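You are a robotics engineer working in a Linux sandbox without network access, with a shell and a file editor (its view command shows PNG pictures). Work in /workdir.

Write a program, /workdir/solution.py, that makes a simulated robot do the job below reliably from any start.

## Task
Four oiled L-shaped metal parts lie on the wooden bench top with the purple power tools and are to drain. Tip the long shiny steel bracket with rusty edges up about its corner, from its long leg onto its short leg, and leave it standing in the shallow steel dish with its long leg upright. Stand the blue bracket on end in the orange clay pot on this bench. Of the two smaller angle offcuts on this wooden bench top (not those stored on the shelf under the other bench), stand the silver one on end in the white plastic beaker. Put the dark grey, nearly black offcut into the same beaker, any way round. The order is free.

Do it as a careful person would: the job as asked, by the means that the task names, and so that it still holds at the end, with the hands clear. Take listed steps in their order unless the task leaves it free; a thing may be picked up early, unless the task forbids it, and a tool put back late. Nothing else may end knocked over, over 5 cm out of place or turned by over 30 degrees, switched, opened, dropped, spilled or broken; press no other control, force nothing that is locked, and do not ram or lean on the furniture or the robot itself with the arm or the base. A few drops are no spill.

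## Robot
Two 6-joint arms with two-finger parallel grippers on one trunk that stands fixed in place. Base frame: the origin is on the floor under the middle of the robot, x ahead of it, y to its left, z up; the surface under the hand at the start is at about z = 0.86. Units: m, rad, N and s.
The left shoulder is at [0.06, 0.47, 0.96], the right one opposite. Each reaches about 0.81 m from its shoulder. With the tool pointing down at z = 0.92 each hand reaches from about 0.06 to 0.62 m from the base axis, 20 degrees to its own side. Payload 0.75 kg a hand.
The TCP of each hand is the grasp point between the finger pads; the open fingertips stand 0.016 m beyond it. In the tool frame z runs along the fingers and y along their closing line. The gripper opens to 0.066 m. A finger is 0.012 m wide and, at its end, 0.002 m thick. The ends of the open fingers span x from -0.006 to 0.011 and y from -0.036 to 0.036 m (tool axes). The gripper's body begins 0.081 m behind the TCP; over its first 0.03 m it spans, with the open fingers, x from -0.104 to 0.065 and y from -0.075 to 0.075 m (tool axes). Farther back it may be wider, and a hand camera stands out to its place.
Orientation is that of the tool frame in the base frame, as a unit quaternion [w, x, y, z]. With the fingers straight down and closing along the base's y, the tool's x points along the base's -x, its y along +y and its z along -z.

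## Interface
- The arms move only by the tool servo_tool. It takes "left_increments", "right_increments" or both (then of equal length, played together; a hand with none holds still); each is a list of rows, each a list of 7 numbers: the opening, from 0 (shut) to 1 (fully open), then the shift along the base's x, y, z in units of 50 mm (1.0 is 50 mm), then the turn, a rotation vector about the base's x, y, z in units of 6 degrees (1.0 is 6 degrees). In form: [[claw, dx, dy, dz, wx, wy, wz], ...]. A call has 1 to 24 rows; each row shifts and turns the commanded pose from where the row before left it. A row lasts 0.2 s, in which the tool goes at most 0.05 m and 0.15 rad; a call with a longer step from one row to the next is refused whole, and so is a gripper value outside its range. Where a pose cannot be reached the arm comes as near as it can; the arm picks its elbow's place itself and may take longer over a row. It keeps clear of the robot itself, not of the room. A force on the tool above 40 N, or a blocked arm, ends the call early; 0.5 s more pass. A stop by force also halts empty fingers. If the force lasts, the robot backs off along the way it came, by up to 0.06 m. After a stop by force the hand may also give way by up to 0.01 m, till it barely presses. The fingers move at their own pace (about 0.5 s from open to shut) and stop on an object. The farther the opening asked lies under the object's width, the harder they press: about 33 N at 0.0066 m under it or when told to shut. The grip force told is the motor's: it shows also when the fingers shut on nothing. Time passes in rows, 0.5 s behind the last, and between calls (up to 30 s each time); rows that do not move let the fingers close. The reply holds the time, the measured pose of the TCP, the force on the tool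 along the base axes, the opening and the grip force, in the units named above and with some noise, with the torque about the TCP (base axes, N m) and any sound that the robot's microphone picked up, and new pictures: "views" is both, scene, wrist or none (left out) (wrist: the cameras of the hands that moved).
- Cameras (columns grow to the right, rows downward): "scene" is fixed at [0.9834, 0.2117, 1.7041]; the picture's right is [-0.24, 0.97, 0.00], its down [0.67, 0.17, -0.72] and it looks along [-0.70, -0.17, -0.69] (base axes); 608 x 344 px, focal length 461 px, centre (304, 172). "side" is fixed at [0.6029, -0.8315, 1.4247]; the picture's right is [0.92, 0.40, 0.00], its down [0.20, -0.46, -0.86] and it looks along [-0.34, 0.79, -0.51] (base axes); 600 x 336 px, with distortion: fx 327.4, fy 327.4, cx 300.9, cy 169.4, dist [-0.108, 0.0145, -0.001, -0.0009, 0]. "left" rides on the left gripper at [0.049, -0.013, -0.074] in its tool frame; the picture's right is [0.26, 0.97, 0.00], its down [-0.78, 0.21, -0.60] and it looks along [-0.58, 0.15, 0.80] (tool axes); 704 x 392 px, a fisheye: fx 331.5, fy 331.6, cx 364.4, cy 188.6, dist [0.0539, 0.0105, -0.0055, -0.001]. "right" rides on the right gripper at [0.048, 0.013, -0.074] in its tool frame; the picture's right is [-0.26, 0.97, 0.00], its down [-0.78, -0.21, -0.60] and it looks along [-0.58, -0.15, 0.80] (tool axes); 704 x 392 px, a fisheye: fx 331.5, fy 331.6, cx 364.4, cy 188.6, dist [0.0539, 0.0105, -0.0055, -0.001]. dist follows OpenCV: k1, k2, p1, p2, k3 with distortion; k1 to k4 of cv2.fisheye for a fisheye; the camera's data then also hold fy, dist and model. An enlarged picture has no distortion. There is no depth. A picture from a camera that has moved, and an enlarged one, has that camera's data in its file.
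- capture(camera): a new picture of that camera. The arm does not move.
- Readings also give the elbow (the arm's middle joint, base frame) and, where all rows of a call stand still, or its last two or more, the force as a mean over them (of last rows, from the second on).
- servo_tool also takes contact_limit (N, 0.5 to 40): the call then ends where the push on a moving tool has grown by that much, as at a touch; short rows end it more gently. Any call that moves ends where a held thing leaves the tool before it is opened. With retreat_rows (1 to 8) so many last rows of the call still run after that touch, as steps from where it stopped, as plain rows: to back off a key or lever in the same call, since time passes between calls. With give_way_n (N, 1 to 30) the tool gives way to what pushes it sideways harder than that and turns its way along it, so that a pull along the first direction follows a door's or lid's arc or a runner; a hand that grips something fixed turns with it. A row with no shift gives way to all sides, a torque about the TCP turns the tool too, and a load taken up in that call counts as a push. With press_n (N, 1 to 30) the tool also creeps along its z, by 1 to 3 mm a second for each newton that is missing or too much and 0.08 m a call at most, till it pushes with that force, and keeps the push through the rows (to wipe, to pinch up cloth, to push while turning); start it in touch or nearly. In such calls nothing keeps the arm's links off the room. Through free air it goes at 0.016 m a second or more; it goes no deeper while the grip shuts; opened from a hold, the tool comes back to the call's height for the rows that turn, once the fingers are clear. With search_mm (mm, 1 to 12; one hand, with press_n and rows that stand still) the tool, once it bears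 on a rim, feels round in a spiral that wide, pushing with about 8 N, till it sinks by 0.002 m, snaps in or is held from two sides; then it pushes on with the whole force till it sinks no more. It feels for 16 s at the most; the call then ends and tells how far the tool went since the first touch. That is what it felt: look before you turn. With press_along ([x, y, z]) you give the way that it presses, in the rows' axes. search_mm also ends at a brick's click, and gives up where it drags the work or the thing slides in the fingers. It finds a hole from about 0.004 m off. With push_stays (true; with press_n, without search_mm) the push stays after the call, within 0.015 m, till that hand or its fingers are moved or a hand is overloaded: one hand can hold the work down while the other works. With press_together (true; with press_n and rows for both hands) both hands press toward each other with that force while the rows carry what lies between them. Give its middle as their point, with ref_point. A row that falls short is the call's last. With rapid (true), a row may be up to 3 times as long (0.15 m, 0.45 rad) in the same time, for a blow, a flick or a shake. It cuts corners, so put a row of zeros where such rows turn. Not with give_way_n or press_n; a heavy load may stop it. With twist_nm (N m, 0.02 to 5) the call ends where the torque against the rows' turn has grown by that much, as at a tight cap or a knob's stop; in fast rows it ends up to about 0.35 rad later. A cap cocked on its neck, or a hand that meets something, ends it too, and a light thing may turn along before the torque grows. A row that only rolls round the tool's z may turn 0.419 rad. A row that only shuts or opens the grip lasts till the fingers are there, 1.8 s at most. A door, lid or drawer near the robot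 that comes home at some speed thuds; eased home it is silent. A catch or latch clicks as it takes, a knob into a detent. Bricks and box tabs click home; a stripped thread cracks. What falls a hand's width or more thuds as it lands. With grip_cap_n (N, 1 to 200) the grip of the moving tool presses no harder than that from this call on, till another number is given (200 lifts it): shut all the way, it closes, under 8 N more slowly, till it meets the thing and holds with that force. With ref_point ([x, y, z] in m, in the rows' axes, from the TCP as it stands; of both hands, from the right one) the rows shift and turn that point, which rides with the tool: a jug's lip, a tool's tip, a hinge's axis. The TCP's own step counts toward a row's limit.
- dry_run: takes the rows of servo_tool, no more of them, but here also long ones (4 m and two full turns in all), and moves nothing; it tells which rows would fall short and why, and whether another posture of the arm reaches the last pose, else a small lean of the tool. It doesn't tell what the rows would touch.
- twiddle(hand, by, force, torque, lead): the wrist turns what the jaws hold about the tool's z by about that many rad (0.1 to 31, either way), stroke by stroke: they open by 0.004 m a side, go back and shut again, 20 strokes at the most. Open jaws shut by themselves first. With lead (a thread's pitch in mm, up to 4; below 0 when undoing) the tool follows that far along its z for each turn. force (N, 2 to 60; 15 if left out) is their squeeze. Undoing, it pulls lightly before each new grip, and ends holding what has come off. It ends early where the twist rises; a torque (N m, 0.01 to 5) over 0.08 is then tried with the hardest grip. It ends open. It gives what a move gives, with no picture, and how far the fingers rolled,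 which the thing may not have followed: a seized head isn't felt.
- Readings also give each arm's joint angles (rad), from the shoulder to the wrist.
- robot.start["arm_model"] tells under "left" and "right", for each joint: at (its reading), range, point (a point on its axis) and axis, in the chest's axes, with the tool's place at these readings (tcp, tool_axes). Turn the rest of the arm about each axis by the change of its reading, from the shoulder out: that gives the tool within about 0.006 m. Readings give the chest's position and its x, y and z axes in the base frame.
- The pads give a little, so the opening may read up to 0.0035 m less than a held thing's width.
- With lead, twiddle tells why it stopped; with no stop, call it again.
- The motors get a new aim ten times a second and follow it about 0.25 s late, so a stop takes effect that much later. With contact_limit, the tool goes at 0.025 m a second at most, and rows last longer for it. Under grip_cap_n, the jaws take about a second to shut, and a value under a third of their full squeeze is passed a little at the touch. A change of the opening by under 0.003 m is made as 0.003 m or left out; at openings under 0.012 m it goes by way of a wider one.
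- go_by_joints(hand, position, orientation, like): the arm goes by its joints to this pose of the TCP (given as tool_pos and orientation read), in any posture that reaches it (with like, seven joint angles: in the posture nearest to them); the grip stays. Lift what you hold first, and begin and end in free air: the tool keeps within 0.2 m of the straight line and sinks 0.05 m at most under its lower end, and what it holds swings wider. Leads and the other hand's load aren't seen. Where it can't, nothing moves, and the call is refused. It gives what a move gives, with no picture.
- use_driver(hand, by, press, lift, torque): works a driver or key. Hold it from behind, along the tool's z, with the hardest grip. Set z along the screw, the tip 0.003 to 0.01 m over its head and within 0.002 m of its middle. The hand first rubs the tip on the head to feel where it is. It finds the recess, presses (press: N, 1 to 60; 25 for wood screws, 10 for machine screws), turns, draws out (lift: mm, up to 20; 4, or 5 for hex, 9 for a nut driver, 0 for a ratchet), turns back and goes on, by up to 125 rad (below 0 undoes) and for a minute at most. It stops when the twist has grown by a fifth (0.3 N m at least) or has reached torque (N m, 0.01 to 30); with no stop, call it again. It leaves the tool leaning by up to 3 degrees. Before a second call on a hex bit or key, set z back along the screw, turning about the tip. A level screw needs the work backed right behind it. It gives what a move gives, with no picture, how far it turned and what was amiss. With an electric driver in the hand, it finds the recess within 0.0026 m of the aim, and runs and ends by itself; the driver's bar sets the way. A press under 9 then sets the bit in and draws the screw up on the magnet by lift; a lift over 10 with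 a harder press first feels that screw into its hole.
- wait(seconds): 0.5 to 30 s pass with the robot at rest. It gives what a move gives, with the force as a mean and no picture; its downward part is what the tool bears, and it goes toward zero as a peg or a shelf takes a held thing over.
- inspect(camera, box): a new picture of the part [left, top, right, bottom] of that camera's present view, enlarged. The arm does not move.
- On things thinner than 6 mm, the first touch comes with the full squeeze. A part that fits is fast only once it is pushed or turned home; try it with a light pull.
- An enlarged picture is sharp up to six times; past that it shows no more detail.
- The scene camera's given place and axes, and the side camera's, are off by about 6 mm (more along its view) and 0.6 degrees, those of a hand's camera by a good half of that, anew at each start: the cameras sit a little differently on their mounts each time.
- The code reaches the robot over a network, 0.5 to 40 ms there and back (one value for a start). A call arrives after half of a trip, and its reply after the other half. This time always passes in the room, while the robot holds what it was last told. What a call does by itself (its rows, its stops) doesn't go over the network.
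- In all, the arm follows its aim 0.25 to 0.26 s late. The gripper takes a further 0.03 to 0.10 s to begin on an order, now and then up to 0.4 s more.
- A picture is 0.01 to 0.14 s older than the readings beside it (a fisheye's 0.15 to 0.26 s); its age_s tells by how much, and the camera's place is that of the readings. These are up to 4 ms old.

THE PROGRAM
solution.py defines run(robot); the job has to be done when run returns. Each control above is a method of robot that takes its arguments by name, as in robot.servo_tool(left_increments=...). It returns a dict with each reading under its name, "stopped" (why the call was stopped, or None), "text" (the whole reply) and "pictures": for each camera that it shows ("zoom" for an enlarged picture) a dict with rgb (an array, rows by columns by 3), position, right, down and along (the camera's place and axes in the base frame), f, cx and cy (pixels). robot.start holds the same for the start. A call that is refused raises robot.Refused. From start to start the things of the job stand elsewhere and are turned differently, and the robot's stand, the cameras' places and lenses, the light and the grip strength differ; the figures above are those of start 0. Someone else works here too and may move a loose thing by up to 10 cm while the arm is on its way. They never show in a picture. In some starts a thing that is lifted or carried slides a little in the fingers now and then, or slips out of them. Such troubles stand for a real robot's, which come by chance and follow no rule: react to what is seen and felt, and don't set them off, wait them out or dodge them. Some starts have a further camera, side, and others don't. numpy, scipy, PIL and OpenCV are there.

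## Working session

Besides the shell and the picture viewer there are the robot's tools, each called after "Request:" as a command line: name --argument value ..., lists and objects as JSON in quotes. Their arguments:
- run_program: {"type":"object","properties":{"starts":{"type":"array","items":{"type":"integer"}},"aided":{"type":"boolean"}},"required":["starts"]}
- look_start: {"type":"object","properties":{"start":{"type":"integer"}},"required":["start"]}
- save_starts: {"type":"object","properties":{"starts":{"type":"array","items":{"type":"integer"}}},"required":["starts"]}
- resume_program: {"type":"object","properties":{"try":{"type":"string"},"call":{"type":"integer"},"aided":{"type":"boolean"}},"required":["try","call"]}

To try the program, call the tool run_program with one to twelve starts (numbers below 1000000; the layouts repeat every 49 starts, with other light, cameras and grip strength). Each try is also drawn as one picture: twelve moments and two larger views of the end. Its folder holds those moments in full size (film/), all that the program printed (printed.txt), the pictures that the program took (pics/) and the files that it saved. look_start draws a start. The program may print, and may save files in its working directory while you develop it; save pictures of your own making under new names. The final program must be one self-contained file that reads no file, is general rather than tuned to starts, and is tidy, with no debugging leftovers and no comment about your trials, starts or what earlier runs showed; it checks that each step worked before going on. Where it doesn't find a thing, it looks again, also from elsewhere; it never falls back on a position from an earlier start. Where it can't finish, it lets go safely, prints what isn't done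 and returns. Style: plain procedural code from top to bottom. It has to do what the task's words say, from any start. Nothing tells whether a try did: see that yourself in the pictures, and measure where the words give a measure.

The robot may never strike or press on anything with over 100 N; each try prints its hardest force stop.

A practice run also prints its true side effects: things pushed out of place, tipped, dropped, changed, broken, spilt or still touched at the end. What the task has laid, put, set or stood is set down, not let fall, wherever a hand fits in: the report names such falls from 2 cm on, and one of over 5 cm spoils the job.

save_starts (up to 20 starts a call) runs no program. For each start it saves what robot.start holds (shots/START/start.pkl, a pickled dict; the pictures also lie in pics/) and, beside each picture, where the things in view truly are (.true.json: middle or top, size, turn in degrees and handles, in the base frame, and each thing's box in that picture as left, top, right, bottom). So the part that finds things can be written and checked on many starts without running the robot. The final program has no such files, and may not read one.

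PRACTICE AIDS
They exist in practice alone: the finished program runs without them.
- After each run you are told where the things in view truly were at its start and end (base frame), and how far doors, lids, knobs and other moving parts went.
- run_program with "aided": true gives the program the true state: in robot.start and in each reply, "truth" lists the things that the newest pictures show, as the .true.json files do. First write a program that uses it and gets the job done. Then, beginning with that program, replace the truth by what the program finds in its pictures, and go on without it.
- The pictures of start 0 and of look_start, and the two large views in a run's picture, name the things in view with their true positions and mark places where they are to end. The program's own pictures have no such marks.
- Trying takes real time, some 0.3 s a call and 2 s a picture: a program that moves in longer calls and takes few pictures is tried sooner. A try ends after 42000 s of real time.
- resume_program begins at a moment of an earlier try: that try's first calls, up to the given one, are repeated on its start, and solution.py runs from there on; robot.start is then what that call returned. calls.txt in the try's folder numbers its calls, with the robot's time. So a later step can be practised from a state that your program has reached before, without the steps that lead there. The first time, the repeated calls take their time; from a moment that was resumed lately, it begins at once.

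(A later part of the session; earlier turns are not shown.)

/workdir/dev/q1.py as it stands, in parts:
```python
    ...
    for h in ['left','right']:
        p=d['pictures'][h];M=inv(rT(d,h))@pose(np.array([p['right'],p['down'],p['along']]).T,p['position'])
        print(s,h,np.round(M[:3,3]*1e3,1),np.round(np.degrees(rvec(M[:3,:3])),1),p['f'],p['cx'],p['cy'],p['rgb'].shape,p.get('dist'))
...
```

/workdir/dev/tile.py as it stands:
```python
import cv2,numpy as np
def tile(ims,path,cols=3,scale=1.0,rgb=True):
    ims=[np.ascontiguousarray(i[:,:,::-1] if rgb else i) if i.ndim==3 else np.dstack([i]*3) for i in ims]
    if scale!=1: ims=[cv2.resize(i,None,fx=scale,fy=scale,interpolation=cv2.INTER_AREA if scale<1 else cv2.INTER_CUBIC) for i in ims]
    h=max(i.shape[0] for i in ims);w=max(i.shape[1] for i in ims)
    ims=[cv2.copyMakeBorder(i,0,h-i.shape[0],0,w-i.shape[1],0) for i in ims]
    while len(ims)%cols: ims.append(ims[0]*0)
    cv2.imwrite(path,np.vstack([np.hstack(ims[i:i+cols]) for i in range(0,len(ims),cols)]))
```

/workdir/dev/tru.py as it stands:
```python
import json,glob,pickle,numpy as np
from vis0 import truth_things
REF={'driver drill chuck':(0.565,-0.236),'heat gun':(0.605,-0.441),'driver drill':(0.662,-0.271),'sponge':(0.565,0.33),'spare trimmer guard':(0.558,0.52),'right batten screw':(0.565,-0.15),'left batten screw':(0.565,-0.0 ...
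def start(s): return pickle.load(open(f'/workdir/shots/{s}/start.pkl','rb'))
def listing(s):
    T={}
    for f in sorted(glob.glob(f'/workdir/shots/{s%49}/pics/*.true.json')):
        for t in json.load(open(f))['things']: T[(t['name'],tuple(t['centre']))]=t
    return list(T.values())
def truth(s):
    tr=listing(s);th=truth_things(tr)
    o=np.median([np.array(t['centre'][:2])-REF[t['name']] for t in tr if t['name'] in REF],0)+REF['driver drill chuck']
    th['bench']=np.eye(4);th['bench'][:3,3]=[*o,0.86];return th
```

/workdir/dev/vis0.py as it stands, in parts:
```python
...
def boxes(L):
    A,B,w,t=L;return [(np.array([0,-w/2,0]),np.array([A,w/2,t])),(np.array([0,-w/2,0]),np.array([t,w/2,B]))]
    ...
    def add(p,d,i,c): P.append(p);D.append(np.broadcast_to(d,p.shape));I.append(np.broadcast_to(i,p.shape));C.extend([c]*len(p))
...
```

View /workdir/dev/m1.png

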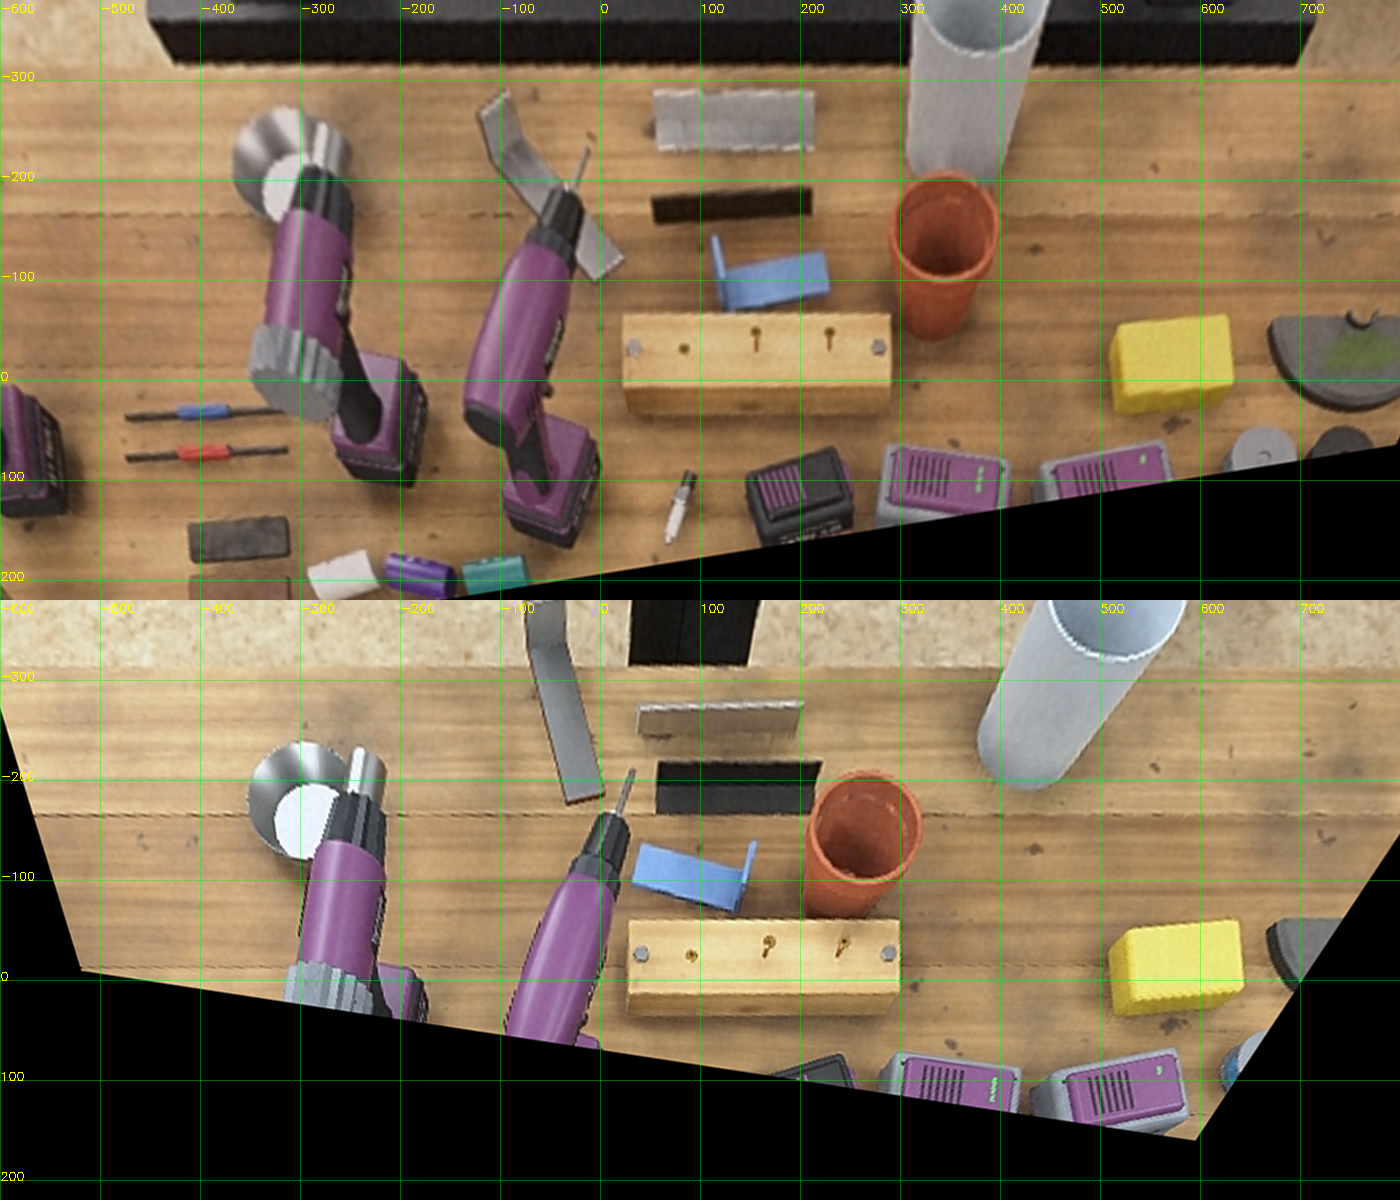

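```bash
mkdir -p /workdir/src; cd /workdir
cat > src/1_base.py <<'E'
"""Stand four L-shaped metal parts in a dish, a clay pot and a beaker.

The things are found by matching their shapes to the pictures. One Kalman filter holds their
poses together with the errors of the cameras and of the arms, so each look also calibrates
the arm that took it. Grips, placings and paths are chosen by reach and clearance, and each
step is checked by sight and by the finger readings before the next one begins.
"""
from types import SimpleNamespace as Record

import cv2
import numpy as np
from numpy.linalg import inv, norm
from scipy.sparse.csgraph import dijkstra
from scipy.spatial.transform import Rotation

DEG = np.pi / 180
UP = np.array([0.0, 0.0, 1.0])
BENCH_Z = 0.86

# ---------------------------------------------------------------- the things

# Leg A, leg B, width, thickness. A part's frame lies in the middle of its outer corner,
# with x along leg A, z along leg B and y along the corner.
PARTS = {
    "steel": (0.160, 0.050, 0.040, 0.005),
    "blue": (0.110, 0.045, 0.040, 0.005),
    "silver": (0.030, 0.030, 0.160, 0.003),
    "dark": (0.030, 0.030, 0.160, 0.003),
}
BRACKETS = ("steel", "blue")
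# Outer profile as (radius, height), wall thickness, and the height at which a part stands.
CUPS = {
    "dish": Record(profile=[(0.035, 0.0), (0.054, 0.031)], wall=0.002, seat=0.005),
    "pot": Record(profile=[(0.033, 0.0), (0.046, 0.070), (0.050, 0.071), (0.051, 0.093)],
                  wall=0.006, seat=0.020),
    "beaker": Record(profile=[(0.048, 0.0), (0.057, 0.140)], wall=0.002, seat=0.005),
}
GOAL = {"steel": "dish", "blue": "pot", "silver": "beaker", "dark": "beaker"}
COLOUR = {"steel": "steel", "blue": "blue", "silver": "grey", "dark": "dark",
          "dish": "grey", "pot": "clay", "beaker": "grey", "bench": "purple"}
TITLE = {"steel": "the steel bracket", "blue": "the blue bracket", "silver": "the silver offcut",
         "dark": "the dark offcut", "dish": "the steel dish", "pot": "the clay pot",
         "beaker": "the beaker", "bench": "the bench with the purple tools"}

# The bench's own outfit, which is located in the pictures by its purple tools. Each block is
# (middle, half size, turn in degrees, rounding), from the point under the drill's chuck.
PURPLE = [
    ((0.098, -0.036, 0.176), (0.050, 0.000, 0.000), -20, 0.030),   # drill
    ((0.055, -0.208, 0.176), (0.030, 0.000, 0.000), -10, 0.033),   # heat gun
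    ((0.118, -0.043, 0.032), (0.044, 0.030, 0.028), -20, 0.004),   # their feet
    ((0.065, -0.209, 0.032), (0.044, 0.030, 0.028), -10, 0.004),
]
BATTEN = ((0.000, 0.156, 0.020), (0.035, 0.130, 0.020), 0, 0.0)
OUTFIT = PURPLE + [
    BATTEN,
    ((0.000, 0.156, 0.050), (0.000, 0.120, 0.010), 0, 0.005),      # its screws
    ((0.010, -0.004, 0.176), (0.020, 0.000, 0.000), -20, 0.021),   # chuck
    ((-0.050, 0.018, 0.176), (0.025, 0.000, 0.000), -20, 0.004),   # bit
    ((0.118, -0.043, 0.105), (0.012, 0.000, 0.045), -20, 0.020),   # handles
    ((0.065, -0.209, 0.105), (0.012, 0.000, 0.045), -10, 0.020),
    ((-0.040, -0.192, 0.176), (0.018, 0.008, 0.008), -10, 0.007),  # nozzle
    ((0.005, -0.200, 0.176), (0.010, 0.000, 0.000), -10, 0.029),
    ((0.115, -0.219, 0.176), (0.015, 0.015, 0.015), -10, 0.020),   # back of the heat gun
    ((0.095, -0.561, 0.170), (0.080, 0.005, 0.012), 5, 0.026),     # glue gun
    ((0.120, -0.560, 0.075), (0.045, 0.030, 0.075), 5, 0.004),
    ((0.000, 0.566, 0.018), (0.036, 0.056, 0.018), 0, 0.0),        # sponge
    ((-0.008, 0.756, 0.013), (0.043, 0.085, 0.013), 0, 0.0),       # trimmer guard
    ((0.240, 0.450, 0.030), (0.150, 0.330, 0.030), 0, 0.0),        # battery packs
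]
FREE_TOP = ((-0.315, -0.60), (0.06, 0.80))   # the corners of the bare part of the top

# ---------------------------------------------------------------- the robot

HANDS = ("left", "right")
SHOULDER = {"left": np.array([0.06, 0.47, 0.96]), "right": np.array([0.06, -0.47, 0.96])}
SIGN = {"left": np.array([-1.0, 1, 1, -1, 1, -1]), "right": np.ones(6)}
UPPER_ARM, FOREARM, WRIST, ELBOW_SKEW = 0.30585, 0.300, 0.1998, 0.19595
JOINT_LOW = np.array([-2.00, -1.70, 0.50, -2.90, 0.22, -2.93])
JOINT_HIGH = np.array([2.00, 1.15, 2.90, 2.90, 2.10, 2.93])
FULL_OPENING = 0.066
FINGERTIP = np.array([0.003, 0.0, 0.0165])
# Cross-sections of a finger: z, x from and to, y from and to (beyond half the opening).
FINGER = np.array([(0.0165, -0.0025, 0.0085, 0.0000, 0.0012),
                   (-0.0420, -0.0235, 0.0295, 0.0045, 0.0250),
                   (-0.0750, -0.0200, 0.0240, 0.0060, 0.0260)])
GRIPPER = [
    ((-0.008, 0.0, -0.0865), (0.030, 0.076, 0.0125), 0, 0.0),     # rail
    ((0.044, 0.0, -0.080), (0.024, 0.028, 0.012), 0, 0.0),        # camera
    ((-0.071, 0.0, -0.118), (0.041, 0.023, 0.021), 0, 0.0),       # bracket opposite
    ((0.000, 0.0, -0.157), (0.032, 0.032, 0.058), 0, 0.0),        # motor and wrist
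]
STAND = [
    ((0.02, 0.0, 0.80), (0.17, 0.62, 0.035), 0, 0.0),
    ((-0.08, 0.0, 1.25), (0.0, 0.0, 0.45), 0, 0.035),
    ((0.06, 0.47, 0.88), (0.0, 0.0, 0.05), 0, 0.075),
    ((0.06, -0.47, 0.88), (0.0, 0.0, 0.05), 0, 0.075),
]


# ---------------------------------------------------------------- geometry

def pose(rotation=np.eye(3), position=(0.0, 0.0, 0.0)):
    """4x4 poses from rotations and positions; like most of what follows, it takes stacks."""
    rotation, position = np.asarray(rotation), np.asarray(position, float)
    out = np.zeros(np.broadcast_shapes(rotation.shape[:-2], position.shape[:-1]) + (4, 4))
    out[..., :3, :3], out[..., :3, 3], out[..., 3, 3] = rotation, position, 1
    return out


def turn(axis, angle):
    angle = np.asarray(angle, float)
    j, k = (axis + 1) % 3, (axis + 2) % 3
    out = np.zeros(angle.shape + (3, 3))
    out[..., axis, axis] = 1
    out[..., j, j] = out[..., k, k] = np.cos(angle)
    out[..., k, j], out[..., j, k] = np.sin(angle), -np.sin(angle)
    return out


def rotation_of(vector):
    vector = np.asarray(vector, float)
    return Rotation.from_rotvec(vector.reshape(-1, 3)).as_matrix().reshape(vector.shape + (3,))


def vector_of(rotation):
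    flat = rotation[..., :3, :3].reshape(-1, 3, 3)
    return Rotation.from_matrix(flat).as_rotvec().reshape(rotation.shape[:-2] + (3,))


def twist(six, about=np.zeros(3)):
    """The motion of a shift (first three numbers) and a turn about a point (last three)."""
    rotation = rotation_of(six[..., 3:])
    return pose(rotation, six[..., :3] + about - rotation @ about)


def apply(frame, points):
    points = np.asarray(points, float)
    if points.ndim == 1:
        return frame[..., :3, :3] @ points + frame[..., :3, 3]
    return points @ np.swapaxes(frame[..., :3, :3], -1, -2) + frame[..., None, :3, 3]


def raised(frame, height):
    return pose(position=np.multiply.outer(height, UP)) @ frame


def unit(vectors):
    return vectors / (norm(vectors, axis=-1, keepdims=True) + 1e-12)


def ramp(value, zero, one):
    return np.clip((value - zero) / (one - zero), 0, 1)


def grid(*axes):
    return np.stack(np.meshgrid(*axes, indexing="ij"), -1).reshape(-1, len(axes))


def tool_pose(point, heading, lean, anchor=FINGERTIP):
    """The tool with its anchor at a point, its camera facing the heading, leaning back."""
    rotation = turn(2, heading) @ turn(1, np.pi - np.asarray(lean))
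    return pose(rotation, point - (rotation @ np.asarray(anchor)[..., None])[..., 0])


def forward(hand, joints):
    """The tool's pose and the elbow's place for joint angles."""
    q = joints * SIGN[hand]
    waist = turn(2, q[..., 0])
    elbow = SHOULDER[hand] + UPPER_ARM * (waist @ turn(1, q[..., 1] + ELBOW_SKEW))[..., 2]
    forearm = waist @ turn(1, q[..., 1] + q[..., 2])
    tool = forearm @ turn(2, q[..., 3]) @ turn(1, q[..., 4]) @ turn(2, q[..., 5])
    return pose(tool, elbow + FOREARM * forearm[..., 2] + WRIST * tool[..., 2]), elbow


def inverse(hand, tool):
    """Joint angles with the elbow up; out of reach, the elbow comes out straight."""
    wrist = tool[..., :3, 3] - WRIST * tool[..., :3, 2] - SHOULDER[hand]
    waist = np.arctan2(wrist[..., 1], wrist[..., 0])
    cosine = ((wrist ** 2).sum(-1) - UPPER_ARM ** 2 - FOREARM ** 2) / (2 * UPPER_ARM * FOREARM)
    bend = np.arccos(np.clip(cosine, -1, 1))
    lift = (np.arctan2(norm(wrist[..., :2], axis=-1), wrist[..., 2])
            - np.arctan2(FOREARM * np.sin(bend), UPPER_ARM + FOREARM * np.cos(bend)))
    m = np.swapaxes(turn(2, waist) @ turn(1, lift + bend), -1, -2) @ tool[..., :3, :3]
    return SIGN[hand] * np.stack([
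        waist, lift - ELBOW_SKEW, bend + ELBOW_SKEW, np.arctan2(m[..., 1, 2], m[..., 0, 2]),
        np.arccos(np.clip(m[..., 2, 2], -1, 1)), np.arctan2(m[..., 2, 1], -m[..., 2, 0])], -1)


# ---------------------------------------------------------------- solids

def blocks(table, frame=np.eye(4)):
    """Rounded boxes as (pose, half size, rounding)."""
    return [(frame @ pose(turn(2, yaw * DEG), middle), np.array(half), rounding)
            for middle, half, yaw, rounding in table]


def part_blocks(name, frame=np.eye(4)):
    a, b, width, t = PARTS[name]
    return blocks([((a / 2, 0, t / 2), (a / 2, width / 2, t / 2), 0, 0.0),
                   ((t / 2, 0, b / 2), (t / 2, width / 2, b / 2), 0, 0.0)], frame)


def block_points(solids, step):
    """Points that fill the cores of rounded boxes."""
    return np.vstack([apply(frame, grid(*[np.linspace(-h, h, int(np.ceil(2 * h / step)) + 1)
                                          for h in half])) for frame, half, _ in solids])


def middle_of(name):
    return np.array([PARTS[name][0] / 2, 0, PARTS[name][1] / 2]) if name in PARTS else np.zeros(3)


def finger_section(z):
    return np.stack([np.interp(-z, -FINGER[:, 0], FINGER[:, k]) for k in range(1, 5)], -1)


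def arm_blocks(hand, tool, elbow, opening):
    solids = blocks(GRIPPER, tool)
    for z in np.arange(0.0115, -0.075, -0.01):
        x0, x1, y0, y1 = finger_section(z - 0.002)
        solids += blocks([(((x0 + x1) / 2, side * (opening + y0 + y1) / 2, z),
                           ((x1 - x0) / 2, (y1 - y0) / 2, 0.005), 0, 0.0) for side in (-1, 1)], tool)
    for start, end in ((SHOULDER[hand], elbow), (elbow, apply(tool, (0, 0, -WRIST)))):
        along = unit(end - start)
        across = unit(np.cross(along, (0.01, 1, 0)))
        frame = pose(np.array([along, across, np.cross(along, across)]).T, (start + end) / 2)
        solids.append((frame, np.array([norm(end - start) / 2, 0, 0]), 0.04))
    return solids


def block_distance(solids, points):
    best = np.full(points.shape[:-1], 1.0)
    for frame, half, rounding in solids:
        d = np.abs((points - frame[:3, 3]) @ frame[:3, :3]) - half
        out = np.maximum(d, 0)
        inside = np.minimum(np.maximum(np.maximum(d[..., 0], d[..., 1]), d[..., 2]), 0)
        best = np.minimum(best, np.sqrt(np.einsum("...i,...i", out, out)) + inside - rounding)
    return best


def wall_distance(name, frame, points):
    cup, local = CUPS[name], (points - frame[:3, 3]) @ frame[:3, :3]
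    foot, rim = np.array(cup.profile[0]), np.array(cup.profile[-1])
    offset = np.stack([np.hypot(local[..., 0], local[..., 1]) + cup.wall / 2, local[..., 2]], -1) - foot
    share = np.clip(offset @ (rim - foot) / ((rim - foot) ** 2).sum(), 0, 1)
    return norm(offset - share[..., None] * (rim - foot), axis=-1) - cup.wall / 2


def behind_blocks(solids, eye, points, margin):
    """Which points are hidden from the eye by the boxes, grown by a margin."""
    frames = np.array([frame for frame, _, _ in solids])
    half = np.array([half + rounding + margin for _, half, rounding in solids])[:, None]
    start = (points - frames[:, None, :3, 3]) @ frames[:, :3, :3]
    ray = (eye - points) @ frames[:, :3, :3] + 1e-12
    a, b = (-half - start) / ray, (half - start) / ray
    enter, leave = np.minimum(a, b).max(-1), np.maximum(a, b).min(-1)
    return ((enter < leave) & (leave > 0) & (enter < 0.9)).any(0)


def behind_wall(name, eye, points):
    """Which points are hidden by a cup's wall; all is given in the cup's frame."""
    (r0, _), (r1, height) = CUPS[name].profile[0], CUPS[name].profile[-1]
    ray, slope = eye - points, (r1 - r0) / height
    radius = r0 - 0.001 + slope * points[:, 2]
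    a = (ray[:, :2] ** 2).sum(1) - (slope * ray[:, 2]) ** 2
    b = (points[:, :2] * ray[:, :2]).sum(1) - radius * slope * ray[:, 2]
    square = b * b - a * ((points[:, :2] ** 2).sum(1) - radius ** 2)
    t = (np.outer([-1, 1], np.sqrt(np.maximum(square, 0))) - b) / a
    z = points[:, 2] + t * ray[:, 2]
    return ((square > 0) & (t * norm(ray, axis=1) > 0.004) & (t < 1) & (z > 0) & (z < height)).any(0)


E
cat > src/2_world.py <<'E'
# ---------------------------------------------------------------- what is known

# Each unknown is six numbers: joint errors, or a shift and a turn, with these spreads.
SPREAD = {"scene": [0.007] * 3 + [0.6 * DEG] * 3, "side": [0.007] * 3 + [0.6 * DEG] * 3}
for _hand in HANDS:
    SPREAD[_hand + " joints"] = list(np.array([0.6, 0.6, 0.6, 2.5, 2.5, 2.5]) * DEG)
    SPREAD[_hand + " base"] = [0.005] * 3 + [0.1 * DEG] * 3
    SPREAD[_hand + " drift"] = [0.002] * 3 + [0.35 * DEG] * 3
    SPREAD[_hand] = [0.005] * 3 + [0.35 * DEG] * 3
SPREAD.update({name: [0.0] * 6 for name in COLOUR})
SLOT = {name: slice(6 * k, 6 * k + 6) for k, name in enumerate(SPREAD)}
LYING = [0.012, 0.012, 0.0003, 0.2 * DEG, 0.2 * DEG, 8 * DEG]
LOOSE = [0.006, 0.006, 0.004, 5 * DEG, 5 * DEG, 5 * DEG]


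def new_world(robot):
    spread = np.concatenate(list(SPREAD.values()))
    w = Record(robot=robot, reply=robot.start, x=np.zeros(len(spread)), cov=np.diag(spread ** 2),
               things={}, arms={}, fixed={}, random=np.random.default_rng(0))
    for hand in HANDS:
        w.arms[hand] = Record(aim=read_joints(w, hand), slack=np.zeros(6), opening=FULL_OPENING)
    for camera in ("scene", "side"):
        if camera in robot.start["pictures"]:
            w.fixed[camera] = robot.start["pictures"][camera]
    return w


def read_joints(w, hand):
    return inverse(hand, read_tool(w, hand))


def read_tool(w, hand):
    rotation = Rotation.from_quat(np.roll(w.reply[hand + "_orientation"], -1)).as_matrix()
    return pose(rotation, w.reply[hand + "_tool_pos"])


def tool_at(w, hand, joints=None, x=None):
    """Where the tool truly is at these joint readings (by default, the present ones)."""
    joints = read_joints(w, hand) if joints is None else joints
    x = w.x if x is None else x
    return (twist(x[..., SLOT[hand + " base"]], SHOULDER[hand])
            @ forward(hand, joints + x[..., SLOT[hand + " joints"]])[0]
            @ twist(x[..., SLOT[hand + " drift"]]))


def joints_for(w, hand, tool):
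    """The joint readings at which the tool truly has this pose."""
    base, drift = twist(w.x[SLOT[hand + " base"]], SHOULDER[hand]), twist(w.x[SLOT[hand + " drift"]])
    return inverse(hand, inv(base) @ tool @ inv(drift)) - w.x[SLOT[hand + " joints"]]


def set_thing(w, name, frame, spread, hand=None):
    """Note a thing's pose in the room, or in the tool's frame of the hand that holds it."""
    about = FINGERTIP if hand else apply(frame, middle_of(name))
    w.things[name] = Record(frame=frame, about=about, hand=hand)
    w.x[SLOT[name]] = w.cov[SLOT[name]] = w.cov[:, SLOT[name]] = 0
    loosen(w, name, spread)


def loosen(w, name, spread):
    w.cov[SLOT[name], SLOT[name]] += np.diag(np.square(spread))


def where(w, name, x=None):
    x = w.x if x is None else x
    if name in HANDS:
        return tool_at(w, name, x=x)
    thing = w.things[name]
    frame = twist(x[..., SLOT[name]], thing.about) @ thing.frame
    return tool_at(w, thing.hand, x=x) @ frame if thing.hand else frame


def grip_on(w, name):
    """The tool's pose in the frame of the part that it holds."""
    return inv(where(w, name)) @ where(w, w.things[name].hand)


def fade_drift(w, hand, travel):
    """The part of an arm's error that depends on its posture is forgotten as it moves."""
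    slot, keep = SLOT[hand + " drift"], np.exp(-travel / 0.5)
    w.x[slot] *= keep
    w.cov[slot] *= keep
    w.cov[:, slot] *= keep
    loosen(w, hand + " drift", np.array(SPREAD[hand + " drift"]) * np.sqrt(1 - keep ** 2))


def arm_solids(w, hand):
    return arm_blocks(hand, where(w, hand), forward(hand, read_joints(w, hand))[1],
                      w.reply[hand + "_width"])


E
cat > src/3_sight.py <<'E'
# ---------------------------------------------------------------- pictures

def new_view(w, camera, picture):
    """A picture with its camera's data and, for each colour, how well each pixel has it."""
    image = cv2.GaussianBlur(picture["rgb"].astype(np.float32), (0, 0), 0.7)
    logs = np.log(image + 8)
    red, yellow, light = logs[..., 0] - logs[..., 1], logs[..., 1] - logs[..., 2], logs.mean(-1)
    wood = (red > 0.12) & (red < 0.45) & (yellow > 0.28) & (yellow < 0.7) & (light > 4.2)
    light = light - (np.median(light[wood]) if wood.sum() > 500 else 5.0)
    plain = ramp(red, -0.25, -0.13) * ramp(yellow, -0.2, -0.1)
    colours = {
        "grey": plain * ramp(red + yellow, 0.42, 0.2) * ramp(light, -0.8, -0.45),
        "dark": plain * ramp(red + yellow, 0.65, 0.4) * ramp(light, -0.15, -0.45),
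        "blue": ramp(red, -0.06, -0.18) * ramp(yellow, -0.05, -0.15),
        "clay": ramp(red, 0.35, 0.55) * ramp(yellow, 0.0, 0.15),
        "purple": ramp(red, 0.1, 0.25) * ramp(yellow, -0.08, -0.2),
    }
    colours["steel"] = np.maximum(colours["grey"], colours["clay"])
    axes = Rotation.from_matrix(np.array([picture[k] for k in ("right", "down", "along")]).T)
    frame = pose(axes.as_matrix(), picture["position"])
    if camera in HANDS:
        frame = inv(read_tool(w, camera)) @ frame
    return Record(camera=camera, picture=picture, image=image, colours=colours, frame=frame,
                  frozen=None, arms=None)


def camera_at(w, view, x=None):
    if view.frozen is not None:
        return view.frozen
    x = w.x if x is None else x
    frame = twist(x[..., SLOT[view.camera]], view.frame[:3, 3]) @ view.frame
    return tool_at(w, view.camera, x=x) @ frame if view.camera in HANDS else frame


def project(picture, points):
    """The pixels of points that are given in the camera's frame."""
    radius, depth = np.hypot(points[..., 0], points[..., 1]) + 1e-12, points[..., 2]
    angle, k = np.arctan2(radius, depth), picture.get("dist")
    if picture.get("model") == "fisheye":
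        reach = angle * np.polyval([k[3], k[2], k[1], k[0], 1], angle ** 2)
    else:
        reach = np.tan(np.minimum(angle, 1.2))
        if k is not None:
            reach = reach * np.polyval([k[4], k[1], k[0], 1], reach ** 2)
    flat = points[..., :2] * np.where(angle < 1.3, reach / radius, 1e3 / radius)[..., None]
    focal = (picture["f"], picture.get("fy", picture["f"]))
    return flat * focal + (picture["cx"] - 0.5, picture["cy"] - 0.5)


def in_picture(picture, pixels, border=4):
    size = np.array(picture["rgb"].shape[1::-1])
    return ((pixels > border) & (pixels < size - 1 - border)).all(-1)


def sample(image, pixels):
    return cv2.remap(image, pixels.astype(np.float32), None, cv2.INTER_LINEAR)


def hidden(w, view, points, but=None):
    """Which points the robot, the bench's outfit or the known things hide in a view."""
    eye = camera_at(w, view)[:3, 3]
    if view.arms is None:
        view.arms = [solid for hand in HANDS for solid in arm_solids(w, hand)]
    out = behind_blocks(view.arms, eye, points, 0.0015 if view.camera in HANDS else 0.004)
    for name in w.things:
        frame = where(w, name)
        if name == but:
            continue
        if name in CUPS:
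            out |= behind_wall(name, apply(inv(frame), eye), apply(inv(frame), points))
        elif name in PARTS:
            out |= behind_blocks(part_blocks(name, frame), eye, points, 0.001)
        else:
            out |= behind_blocks(blocks(OUTFIT, frame), eye, points, 0.001)
    return out


# ---------------------------------------------------------------- outlines

def prism_edges(front, back, step):
    """Points on the edges of a prism: place, direction, and for the two faces that meet
    there the outward normal and the direction into the face."""
    rows, count = [], len(front)
    cap = unit(np.cross(front, np.roll(front, -1, 0)).sum(0))
    cap *= np.sign(cap @ (front[0] - back[0]))
    spin = np.sign(np.cross(front, np.roll(front, -1, 0)).sum(0) @ cap)
    along, deep = unit(np.roll(front, -1, 0) - front), unit(back - front)
    sides = spin * unit(np.cross(deep, along))
    for i in range(count):
        j = (i + 1) % count
        inward = spin * np.cross(cap, along[i])
        for start, end, faces in (
                (front[i], back[i], (sides[i], along[i], sides[i - 1], -along[i - 1])),
                (front[i], front[j], (sides[i], deep[i], cap, inward)),
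                (back[i], back[j], (sides[i], -deep[i], -cap, inward))):
            n = max(1, round(norm(end - start) / step))
            rows += [(start + (end - start) * (k + 0.5) / n, (end - start) / n, *faces) for k in range(n)]
    return np.array(rows)


def part_edges(name):
    a, b, width, t = PARTS[name]
    profile = np.array([(0, 0, 0), (a, 0, 0), (a, 0, t), (t, 0, t), (t, 0, b), (0, 0, b)])
    return prism_edges(profile - (0, width / 2, 0), profile + (0, width / 2, 0), 0.003)


def finger_edges(opening):
    edges = []
    for side in (-1, 1):
        ends = []
        for z in (FINGERTIP[2], -0.02):
            x0, x1, y0, y1 = finger_section(z)
            ends.append(np.array([(x, side * (opening / 2 + y), z)
                                  for x, y in ((x0, y0), (x1, y0), (x1, y1), (x0, y1))]))
        edges.append(prism_edges(*ends, 0.0015))
    edges = np.vstack(edges)
    return edges[edges[:, 0, 2] > -0.015]


EDGES = {name: part_edges(name) for name in PARTS}


def prism_outline(edges, eye):
    """The edge points between a face that the eye sees and one that it doesn't."""
    first, second = (((eye - edges[:, 0]) * edges[:, k]).sum(1) > 0 for k in (2, 4))
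    inward = np.where(first[:, None], edges[:, 3], edges[:, 5])
    return np.stack([edges[:, 0], edges[:, 1], inward], 1)[first != second]


def cup_outline(name, eye, step=0.004):
    """The rim, the sides and the near half of the foot."""
    def ring(radius, z, angles, inward):
        out = turn(2, angles)[..., 0]
        return np.stack([radius * out + z * UP, step * np.cross(UP, out), inward * UP - out], 1)

    profile, facing = CUPS[name].profile, np.arctan2(eye[1], eye[0])
    rows = [ring(*profile[-1], np.arange(0, 2 * np.pi, step / profile[-1][0]), 0)]
    for (r0, z0), (r1, z1) in zip(profile, profile[1:]):
        slope = (r1 - r0) / (z1 - z0)
        cosine = (r0 + slope * (eye[2] - z0)) / norm(eye[:2])
        if abs(cosine) >= 1 or name == "dish" or z1 - z0 < step:
            continue
        half = np.arccos(cosine)
        if z0 == 0:
            rows.append(ring(r0, 0, facing + np.arange(-half, half, step / r0), 1))
        for out in turn(2, [facing - half, facing + half])[..., 0]:
            rows.append([((r0 + slope * (z - z0)) * out + z * UP, step * (slope * out + UP), -out)
                         for z in np.arange(z0 + step, z1 - step / 2, step)])
    return np.vstack(rows)


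def outline(w, view, name):
    """The outline that a thing (or a hand's fingertips) should show in a view: pixels,
    outward normals, weights, and how the pixels move with each unknown."""
    steps = w.x + 1e-5 * np.vstack([np.zeros(len(w.x)), np.eye(len(w.x))])
    relative = inv(camera_at(w, view, steps)) @ where(w, name, steps)
    frame, eye = relative[0], inv(relative[0])[:3, 3]
    if name in HANDS:
        rows = prism_outline(finger_edges(w.reply[name + "_width"]), eye)
    elif name in CUPS:
        rows = cup_outline(name, eye)
    else:
        rows = prism_outline(EDGES[name], eye)
        rows = rows[~behind_blocks(part_blocks(name), eye, rows[:, 0], -0.0002)]
    if name not in HANDS:
        rows = rows[~hidden(w, view, apply(where(w, name), rows[:, 0]), name)]
    rows = rows[in_picture(view.picture, project(view.picture, apply(frame, rows[:, 0])))]
    if len(rows) < 3:
        return None
    points = rows[:, 0]
    pixels = project(view.picture, apply(frame, points))
    slope = np.stack([project(view.picture, apply(frame, points + 1e-5 * e)) - pixels
                      for e in np.eye(3)], -1) / 1e-5
    tangent, inward = (np.einsum("nij,nj->ni", slope, rows[:, k]) for k in (1, 2))
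    normals = unit(tangent)[:, ::-1] * (1, -1)
    normals *= -np.sign((normals * inward).sum(1))[:, None]
    change = (inv(frame) @ relative[1:] - np.eye(4)) / 1e-5
    about = middle_of(name)
    motion = np.vstack([(change[:, :3, 3] + change[:, :3, :3] @ about).T,
                        change[:, 2, 1], change[:, 0, 2], change[:, 1, 0]])
    flow = np.concatenate([slope, np.cross((points - about)[:, None], slope)], -1)
    return Record(view=view, name=name, pixels=pixels, normals=normals, flow=flow, motion=motion,
                  weight=np.minimum(norm(tangent, axis=1) / 4, 1), length=norm(rows[:, 1], axis=1),
                  colour=view.colours[COLOUR.get(name, "dark")])


def outlines(w, views, names):
    found = [outline(w, view, name) for view in views for name in names
             if name not in HANDS or name == view.camera]
    return [line for line in found if line]


def nearest_edges(line, radius):
    """For each outline point, how far along its normal the best edge lies, and how good it is."""
    offsets = np.arange(-radius - 3, radius + 3.1, 0.5)
    pixels = line.pixels[:, None] + line.normals[:, None] * offsets[:, None]
    tangent = (line.normals[:, ::-1] * (1, -1))[:, None]
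    values = sum(sample(line.view.image, pixels + k * tangent) for k in (-1.5, 0, 1.5)) / 3
    slope = norm(values[:, 2:] - values[:, :-2], axis=2)
    before, here, after = slope[:, 4:-6], slope[:, 5:-5], slope[:, 6:-4]
    colour = sample(line.colour, pixels)
    colour = (colour[:, :-2] + colour[:, 1:-1] + colour[:, 2:]) / 3
    inside, outside, offsets = colour[:, 1:-9], colour[:, 9:-1], offsets[6:-6]
    quality = here / (here + 12) * (0.15 + inside) * (1 - 0.6 * outside) * (here >= before) * (here > after)
    best = np.arange(len(quality)), (quality * np.exp(-0.5 * (offsets / radius) ** 2)).argmax(1)
    bend = np.minimum(before[best] - 2 * here[best] + after[best], -1e-6)
    return offsets[best[1]] + np.clip(0.25 * (before[best] - after[best]) / bend, -0.5, 0.5), quality[best]


def support(w, views, name):
    """How much of a thing's outline is in sight (m), and what share of it the pictures show."""
    seen = shown = 0.0
    for line in outlines(w, views, [name]):
        offset, quality = nearest_edges(line, 3)
        seen += line.length.sum()
        shown += (line.length * ramp(quality, 0.05, 0.35) * ramp(np.abs(offset), 2.5, 1.0)).sum()
    return seen, shown / max(seen, 1e-6)


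# ---------------------------------------------------------------- fitting

def align(w, views, names, mean):
    """Try random errors, ever finer, for those that lay the outlines on their colours."""
    values, vectors = np.linalg.eigh(w.cov)
    root = vectors * np.sqrt(np.maximum(values, 0))
    best = np.linalg.lstsq(root, w.x - mean, rcond=1e-6)[0]
    for scale in (1.2, 0.6, 0.3, 0.15):
        trials = best + scale * w.random.standard_normal((800, len(best)))
        trials[0] = best
        score, used = np.zeros(len(trials)), np.zeros((len(best), len(best)))
        for line in outlines(w, views, names):
            flow = line.flow[::2] @ (line.motion @ root)
            moved = line.pixels[::2, None] + np.swapaxes(flow @ (trials - best).T, 1, 2)
            gap = np.clip(0.4 * scale * np.sqrt((flow ** 2).sum(-1).mean()), 1.5, 8)
            soft, out = cv2.GaussianBlur(line.colour, (0, 0), gap * 0.7), gap * line.normals[::2, None]
            score += line.weight[::2] @ (sample(soft, moved - out) - sample(soft, moved + out))
            used += np.einsum("nij,nik->jk", flow, flow) / len(flow)
        felt = used @ inv(used + 4 * np.eye(len(best)))
        best = felt @ trials[(score - 0.25 * ((trials @ felt) ** 2).sum(1)).argmax()]
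        w.x = mean + root @ best


def refine(w, views, names, mean, radii=(6, 4, 3, 2, 2)):
    """Pull the outlines onto the edges in the pictures. Gives the new covariance."""
    floor = np.diag([0.0004 ** 2] * 3 + [(0.3 * DEG) ** 2] * 3)
    cov = w.cov
    for radius in radii:
        edges = [(line, *nearest_edges(line, radius)) for line in outlines(w, views, names)]
        start = w.x
        for _ in range(3):
            information, pull = np.zeros_like(w.cov), np.zeros_like(w.x)
            for line, offset, quality in edges:
                slope = np.einsum("ni,nij->nj", line.normals, line.flow)
                miss = offset - slope @ (line.motion @ (w.x - start))
                weight = line.weight * quality * (quality > 0.1) / (1 + (miss / (0.4 * radius)) ** 2) ** 2
                normal = (slope.T * weight) @ slope
                soften = line.motion.T @ inv(np.eye(6) + normal @ floor)
                information += soften @ normal @ line.motion
                pull += soften @ ((slope.T * weight) @ offset + normal @ line.motion @ (start - mean))
            cov = np.linalg.solve(np.eye(len(mean)) + w.cov @ information, w.cov)
            w.x = mean + cov @ pull
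    return (cov + cov.T) / 2


def resting_poses(name):
    """The rotations in which a thing can rest on the bench, the usual one first."""
    if name not in PARTS:
        return [np.eye(3)]
    roof = turn(1, np.pi - np.arctan2(PARTS[name][1], PARTS[name][0]))
    others = [turn(0, np.pi / 2), turn(0, -np.pi / 2), turn(1, -np.pi / 2)]
    return [np.eye(3), roof] + (others if name in BRACKETS else others[:1])


def template(name, rotation):
    """A thing's pose at rest about the origin, points of its colour, and points around it."""
    if name == "bench":
        inside = block_points(blocks(PURPLE[:2]), 0.01)
        ring = np.vstack([inside + (0.012, 0.045, 0), inside - (0.012, 0.045, 0)])
        return np.eye(4), np.vstack([inside, block_points(blocks(PURPLE[2:]), 1)[1::2]]), ring
    if name in CUPS:
        (r0, _), (r1, height) = CUPS[name].profile[0], CUPS[name].profile[-1]
        circle = turn(2, np.arange(16) * np.pi / 8)[..., 0]
        rim = height * UP
        inside = [0.8 * r0 * circle + 0.01 * UP, (r1 - 0.006) * circle + rim, 0.5 * r1 * circle + rim]
        return np.eye(4), np.vstack(inside), np.vstack([(r1 + 0.01) * circle + rim, (r1 + 0.005) * circle])
    points = block_points(part_blocks(name), 0.01) @ rotation.T
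    frame = pose(rotation, -np.append((points.min(0) + points.max(0))[:2] / 2, points[:, 2].min()))
    solids = part_blocks(name, frame)
    inside = block_points([(f, np.maximum(half - 0.005, 0), 0) for f, half, _ in solids], 0.012)
    ring = grid(np.arange(-0.11, 0.111, 0.01), np.arange(-0.11, 0.111, 0.01), [0.0])
    shadow = np.min([block_distance(solids, ring + z * UP) for z in np.arange(0, 0.05, 0.004)], 0)
    return frame, inside, ring[np.abs(shadow - 0.012) < 0.0055]


def on_bench(w, points, margin):
    local = apply(inv(where(w, "bench")), points)[..., :2]
    return ((local > np.add(FREE_TOP[0], margin)) & (local < np.subtract(FREE_TOP[1], margin))).all(-1)


def likely_poses(w, views, name, rotations, count):
    """Slide a thing's template over the top and give the poses at which its colour fits best."""
    cell, pad = 0.004, 64
    xs, ys = np.arange(0.12, 0.86, cell), np.arange(-0.76, 0.76, cell)
    cells = grid(xs, ys, [BENCH_Z]).reshape(len(xs), len(ys), 3)
    layers = {}

    def layer(level):
        if level not in layers:
            points, total, weights = cells + 0.01 * level * UP, 0, 0.3
            for view in views:
                pixels = project(view.picture, apply(inv(camera_at(w, view)), points))
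                rough = points[1::3, 1::3]
                clear = ~hidden(w, view, rough.reshape(-1, 3), name).reshape(rough.shape[:2])
                weight = cv2.resize(np.float32(clear), pixels.shape[1::-1]) * in_picture(view.picture, pixels)
                total, weights = total + weight * sample(view.colours[COLOUR[name]], pixels), weights + weight
            layers[level] = np.pad((total + 0.1) / weights, pad)
        return layers[level]

    def mean_at(points):
        steps = np.round(points / (cell, cell, 0.01)).astype(int) + (pad, pad, 0)
        return sum(layer(k)[i:i + len(xs), j:j + len(ys)] for i, j, k in steps) / len(steps)

    allowed = on_bench(w, cells, 0.0) if name != "bench" else 1
    peaks = []
    for rotation in rotations:
        frame, inside, ring = template(name, rotation)
        for yaw in np.arange(0, 360, 7.5) * DEG if name in PARTS else [0.0]:
            spin = turn(2, yaw)
            score = np.float32((mean_at(inside @ spin.T) - 0.7 * mean_at(ring @ spin.T)) * allowed)
            tops = np.argwhere((score == cv2.dilate(score, np.ones((9, 9)))) & (score > 0.1))
            peaks += [(score[i, j], pose(spin, cells[i, j]) @ frame)
                      for i, j in sorted(tops, key=lambda top: -score[tuple(top)])[:4]]
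    chosen, corners = [], 0.05 * np.eye(3)
    for _, frame in sorted(peaks, key=lambda peak: -peak[0]):
        if all(np.abs(apply(frame, corners) - apply(other, corners)).max() > 0.025 for other in chosen):
            chosen.append(frame)
        if len(chosen) == count:
            break
    return chosen


def evidence(w, views, name):
    seen, share = support(w, views, name)
    return seen * (share - 0.35)


def search(w, views, name, rotations):
    """Look all over the top for a thing. If it shows better somewhere than where it was
    thought to be, it is noted there. Tells whether that was so."""
    if name == "bench":
        for frame in likely_poses(w, views, name, rotations, 1):
            set_thing(w, name, frame, [0.0] * 6)
        return name in w.things
    kept = w.x, w.cov, dict(w.things)
    best, winner = max(evidence(w, views, name) * 1.1 + 0.02, 0.04) if name in w.things else 0.04, None
    for frame in likely_poses(w, views, name, rotations, 8 if name in PARTS else 4):
        w.x, w.cov = kept[0].copy(), np.zeros_like(kept[1])
        set_thing(w, name, frame, LYING)
        mean = w.x.copy()
        align(w, views, [name], mean)
        refine(w, views, [name], mean, (4, 3, 2))
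        score = evidence(w, views, name)
        if score > best:
            best, winner = score, where(w, name)
    w.x, w.cov, w.things = kept
    if winner is not None:
        set_thing(w, name, winner, LYING)
    return winner is not None


E
cat > dev/build.sh <<'E'
#!/bin/sh
cd /workdir; cat src/[0-9]_*.py > dev/sol.py
E
chmod +x dev/build.sh; dev/build.sh
cat > dev/viz.py <<'E'
import sys;sys.path.insert(0,'/workdir/dev')
import numpy as np,cv2,sol as S
from tile import tile
np.set_printoptions(linewidth=200,suppress=True)
def dots(im,uv,c,k,r=10):
    for p in uv:
        if np.abs(p).max()<3000: cv2.circle(im,tuple(np.round(((p+.5)*k-.5)*16).astype(int)),r,c,-1,cv2.LINE_AA,4)
def draw(w,v,names=None,k=1,outfit=False):
    im=cv2.resize(v.picture['rgb'],None,fx=k,fy=k,interpolation=cv2.INTER_CUBIC)
    names=names or [n for n in w.things if n!='bench']+([v.camera] if v.frozen is None and v.camera in S.HANDS else [])
    for l in S.outlines(w,[v],names):
        o,q=S.nearest_edges(l,3);g=(np.abs(o)<1.5)&(q>0.15);dots(im,l.pixels[g],(0,255,0),k);dots(im,l.pixels[~g],(255,0,0),k)
    if outfit:
        T=S.inv(S.camera_at(w,v));sph=S.unit(np.random.randn(200,3))
        for f,h,r in S.blocks(S.OUTFIT,S.where(w,'bench'))+S.blocks(S.STAND):
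            P=(S.block_points([(f,h,r)],max(0.05,h.max()/3))[:,None]+r*sph).reshape(-1,3);uv=S.project(v.picture,S.apply(T,P));uv=uv[np.abs(uv).max(1)<1500]
            if len(uv)>2: cv2.polylines(im,[cv2.convexHull(np.round(((uv+.5)*k-.5)*16).astype(np.int32))],True,(0,255,255),1,cv2.LINE_AA,4)
    return im
class Fake:
    def __init__(s,start): s.start=start
E
cat > dev/q5.py <<'E'
from viz import *
import tru,time
ims=[]
for s,cam in ((0,'side'),(1,'side'),(4,'scene'),(2,'side')):
    st=tru.start(s);w=S.new_world(Fake(st))
    for n,T in tru.truth(s).items(): S.set_thing(w,n,T,[0]*6)
    v=S.new_view(w,cam,st['pictures'][cam]);names=[n for n in w.things if n!='bench'];m=w.x.copy();t=time.time()
    S.align(w,[v],names,m);S.refine(w,[v],names,m);print(time.time()-t,w.x[S.SLOT[cam]].round(4),[np.round(S.support(w,[v],n),2) for n in names])
    ims.append(draw(w,v,k=1.5,outfit=True))
tile(ims,'/workdir/dev/m1.png',2)
E
cd dev; python3 q5.py 2>&1 | grep -v Warn
```

```text
  return _methods._mean(a, axis=axis, dtype=dtype,
  ret = ret.dtype.type(ret / rcount)
0.2878100872039795 [-0.003   0.0036 -0.0035  0.0021 -0.0105  0.0069] [array([0.5 , 0.72]), array([0.26, 1.  ]), array([0.38, 0.91]), array([0.52, 0.84]), array([0.44, 0.95]), array([0.78, 0.93]), array([0.44, 0.9 ])]
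0.275254487991333 [-0.0008  0.0001 -0.0023  0.0049  0.      0.0055] [array([0.48, 0.57]), array([0.34, 0.97]), array([0.01, 0.14]), array([0.58, 0.87]), array([0.52, 0.46]), array([0.77, 0.94]), array([0.44, 0.92])]
0.3092494010925293 [-0.0059  0.0006 -0.0007 -0.0046 -0.0043 -0.0064] [array([0.5 , 0.77]), array([0.34, 0.9 ]), array([0.4 , 0.63]), array([0.58, 0.8 ]), array([0.44, 0.97]), array([0.78, 0.95]), array([0.58, 0.76])]
0.3455207347869873 [-0.0004  0.0004 -0.0045 -0.0015  0.0028 -0.0065] [array([0.5 , 0.79]), array([0.34, 1.  ]), array([0.35, 0.84]), array([0.59, 0.89]), array([0.6 , 0.64]), array([0.78, 0.96]), array([0.44, 0.52])]
```

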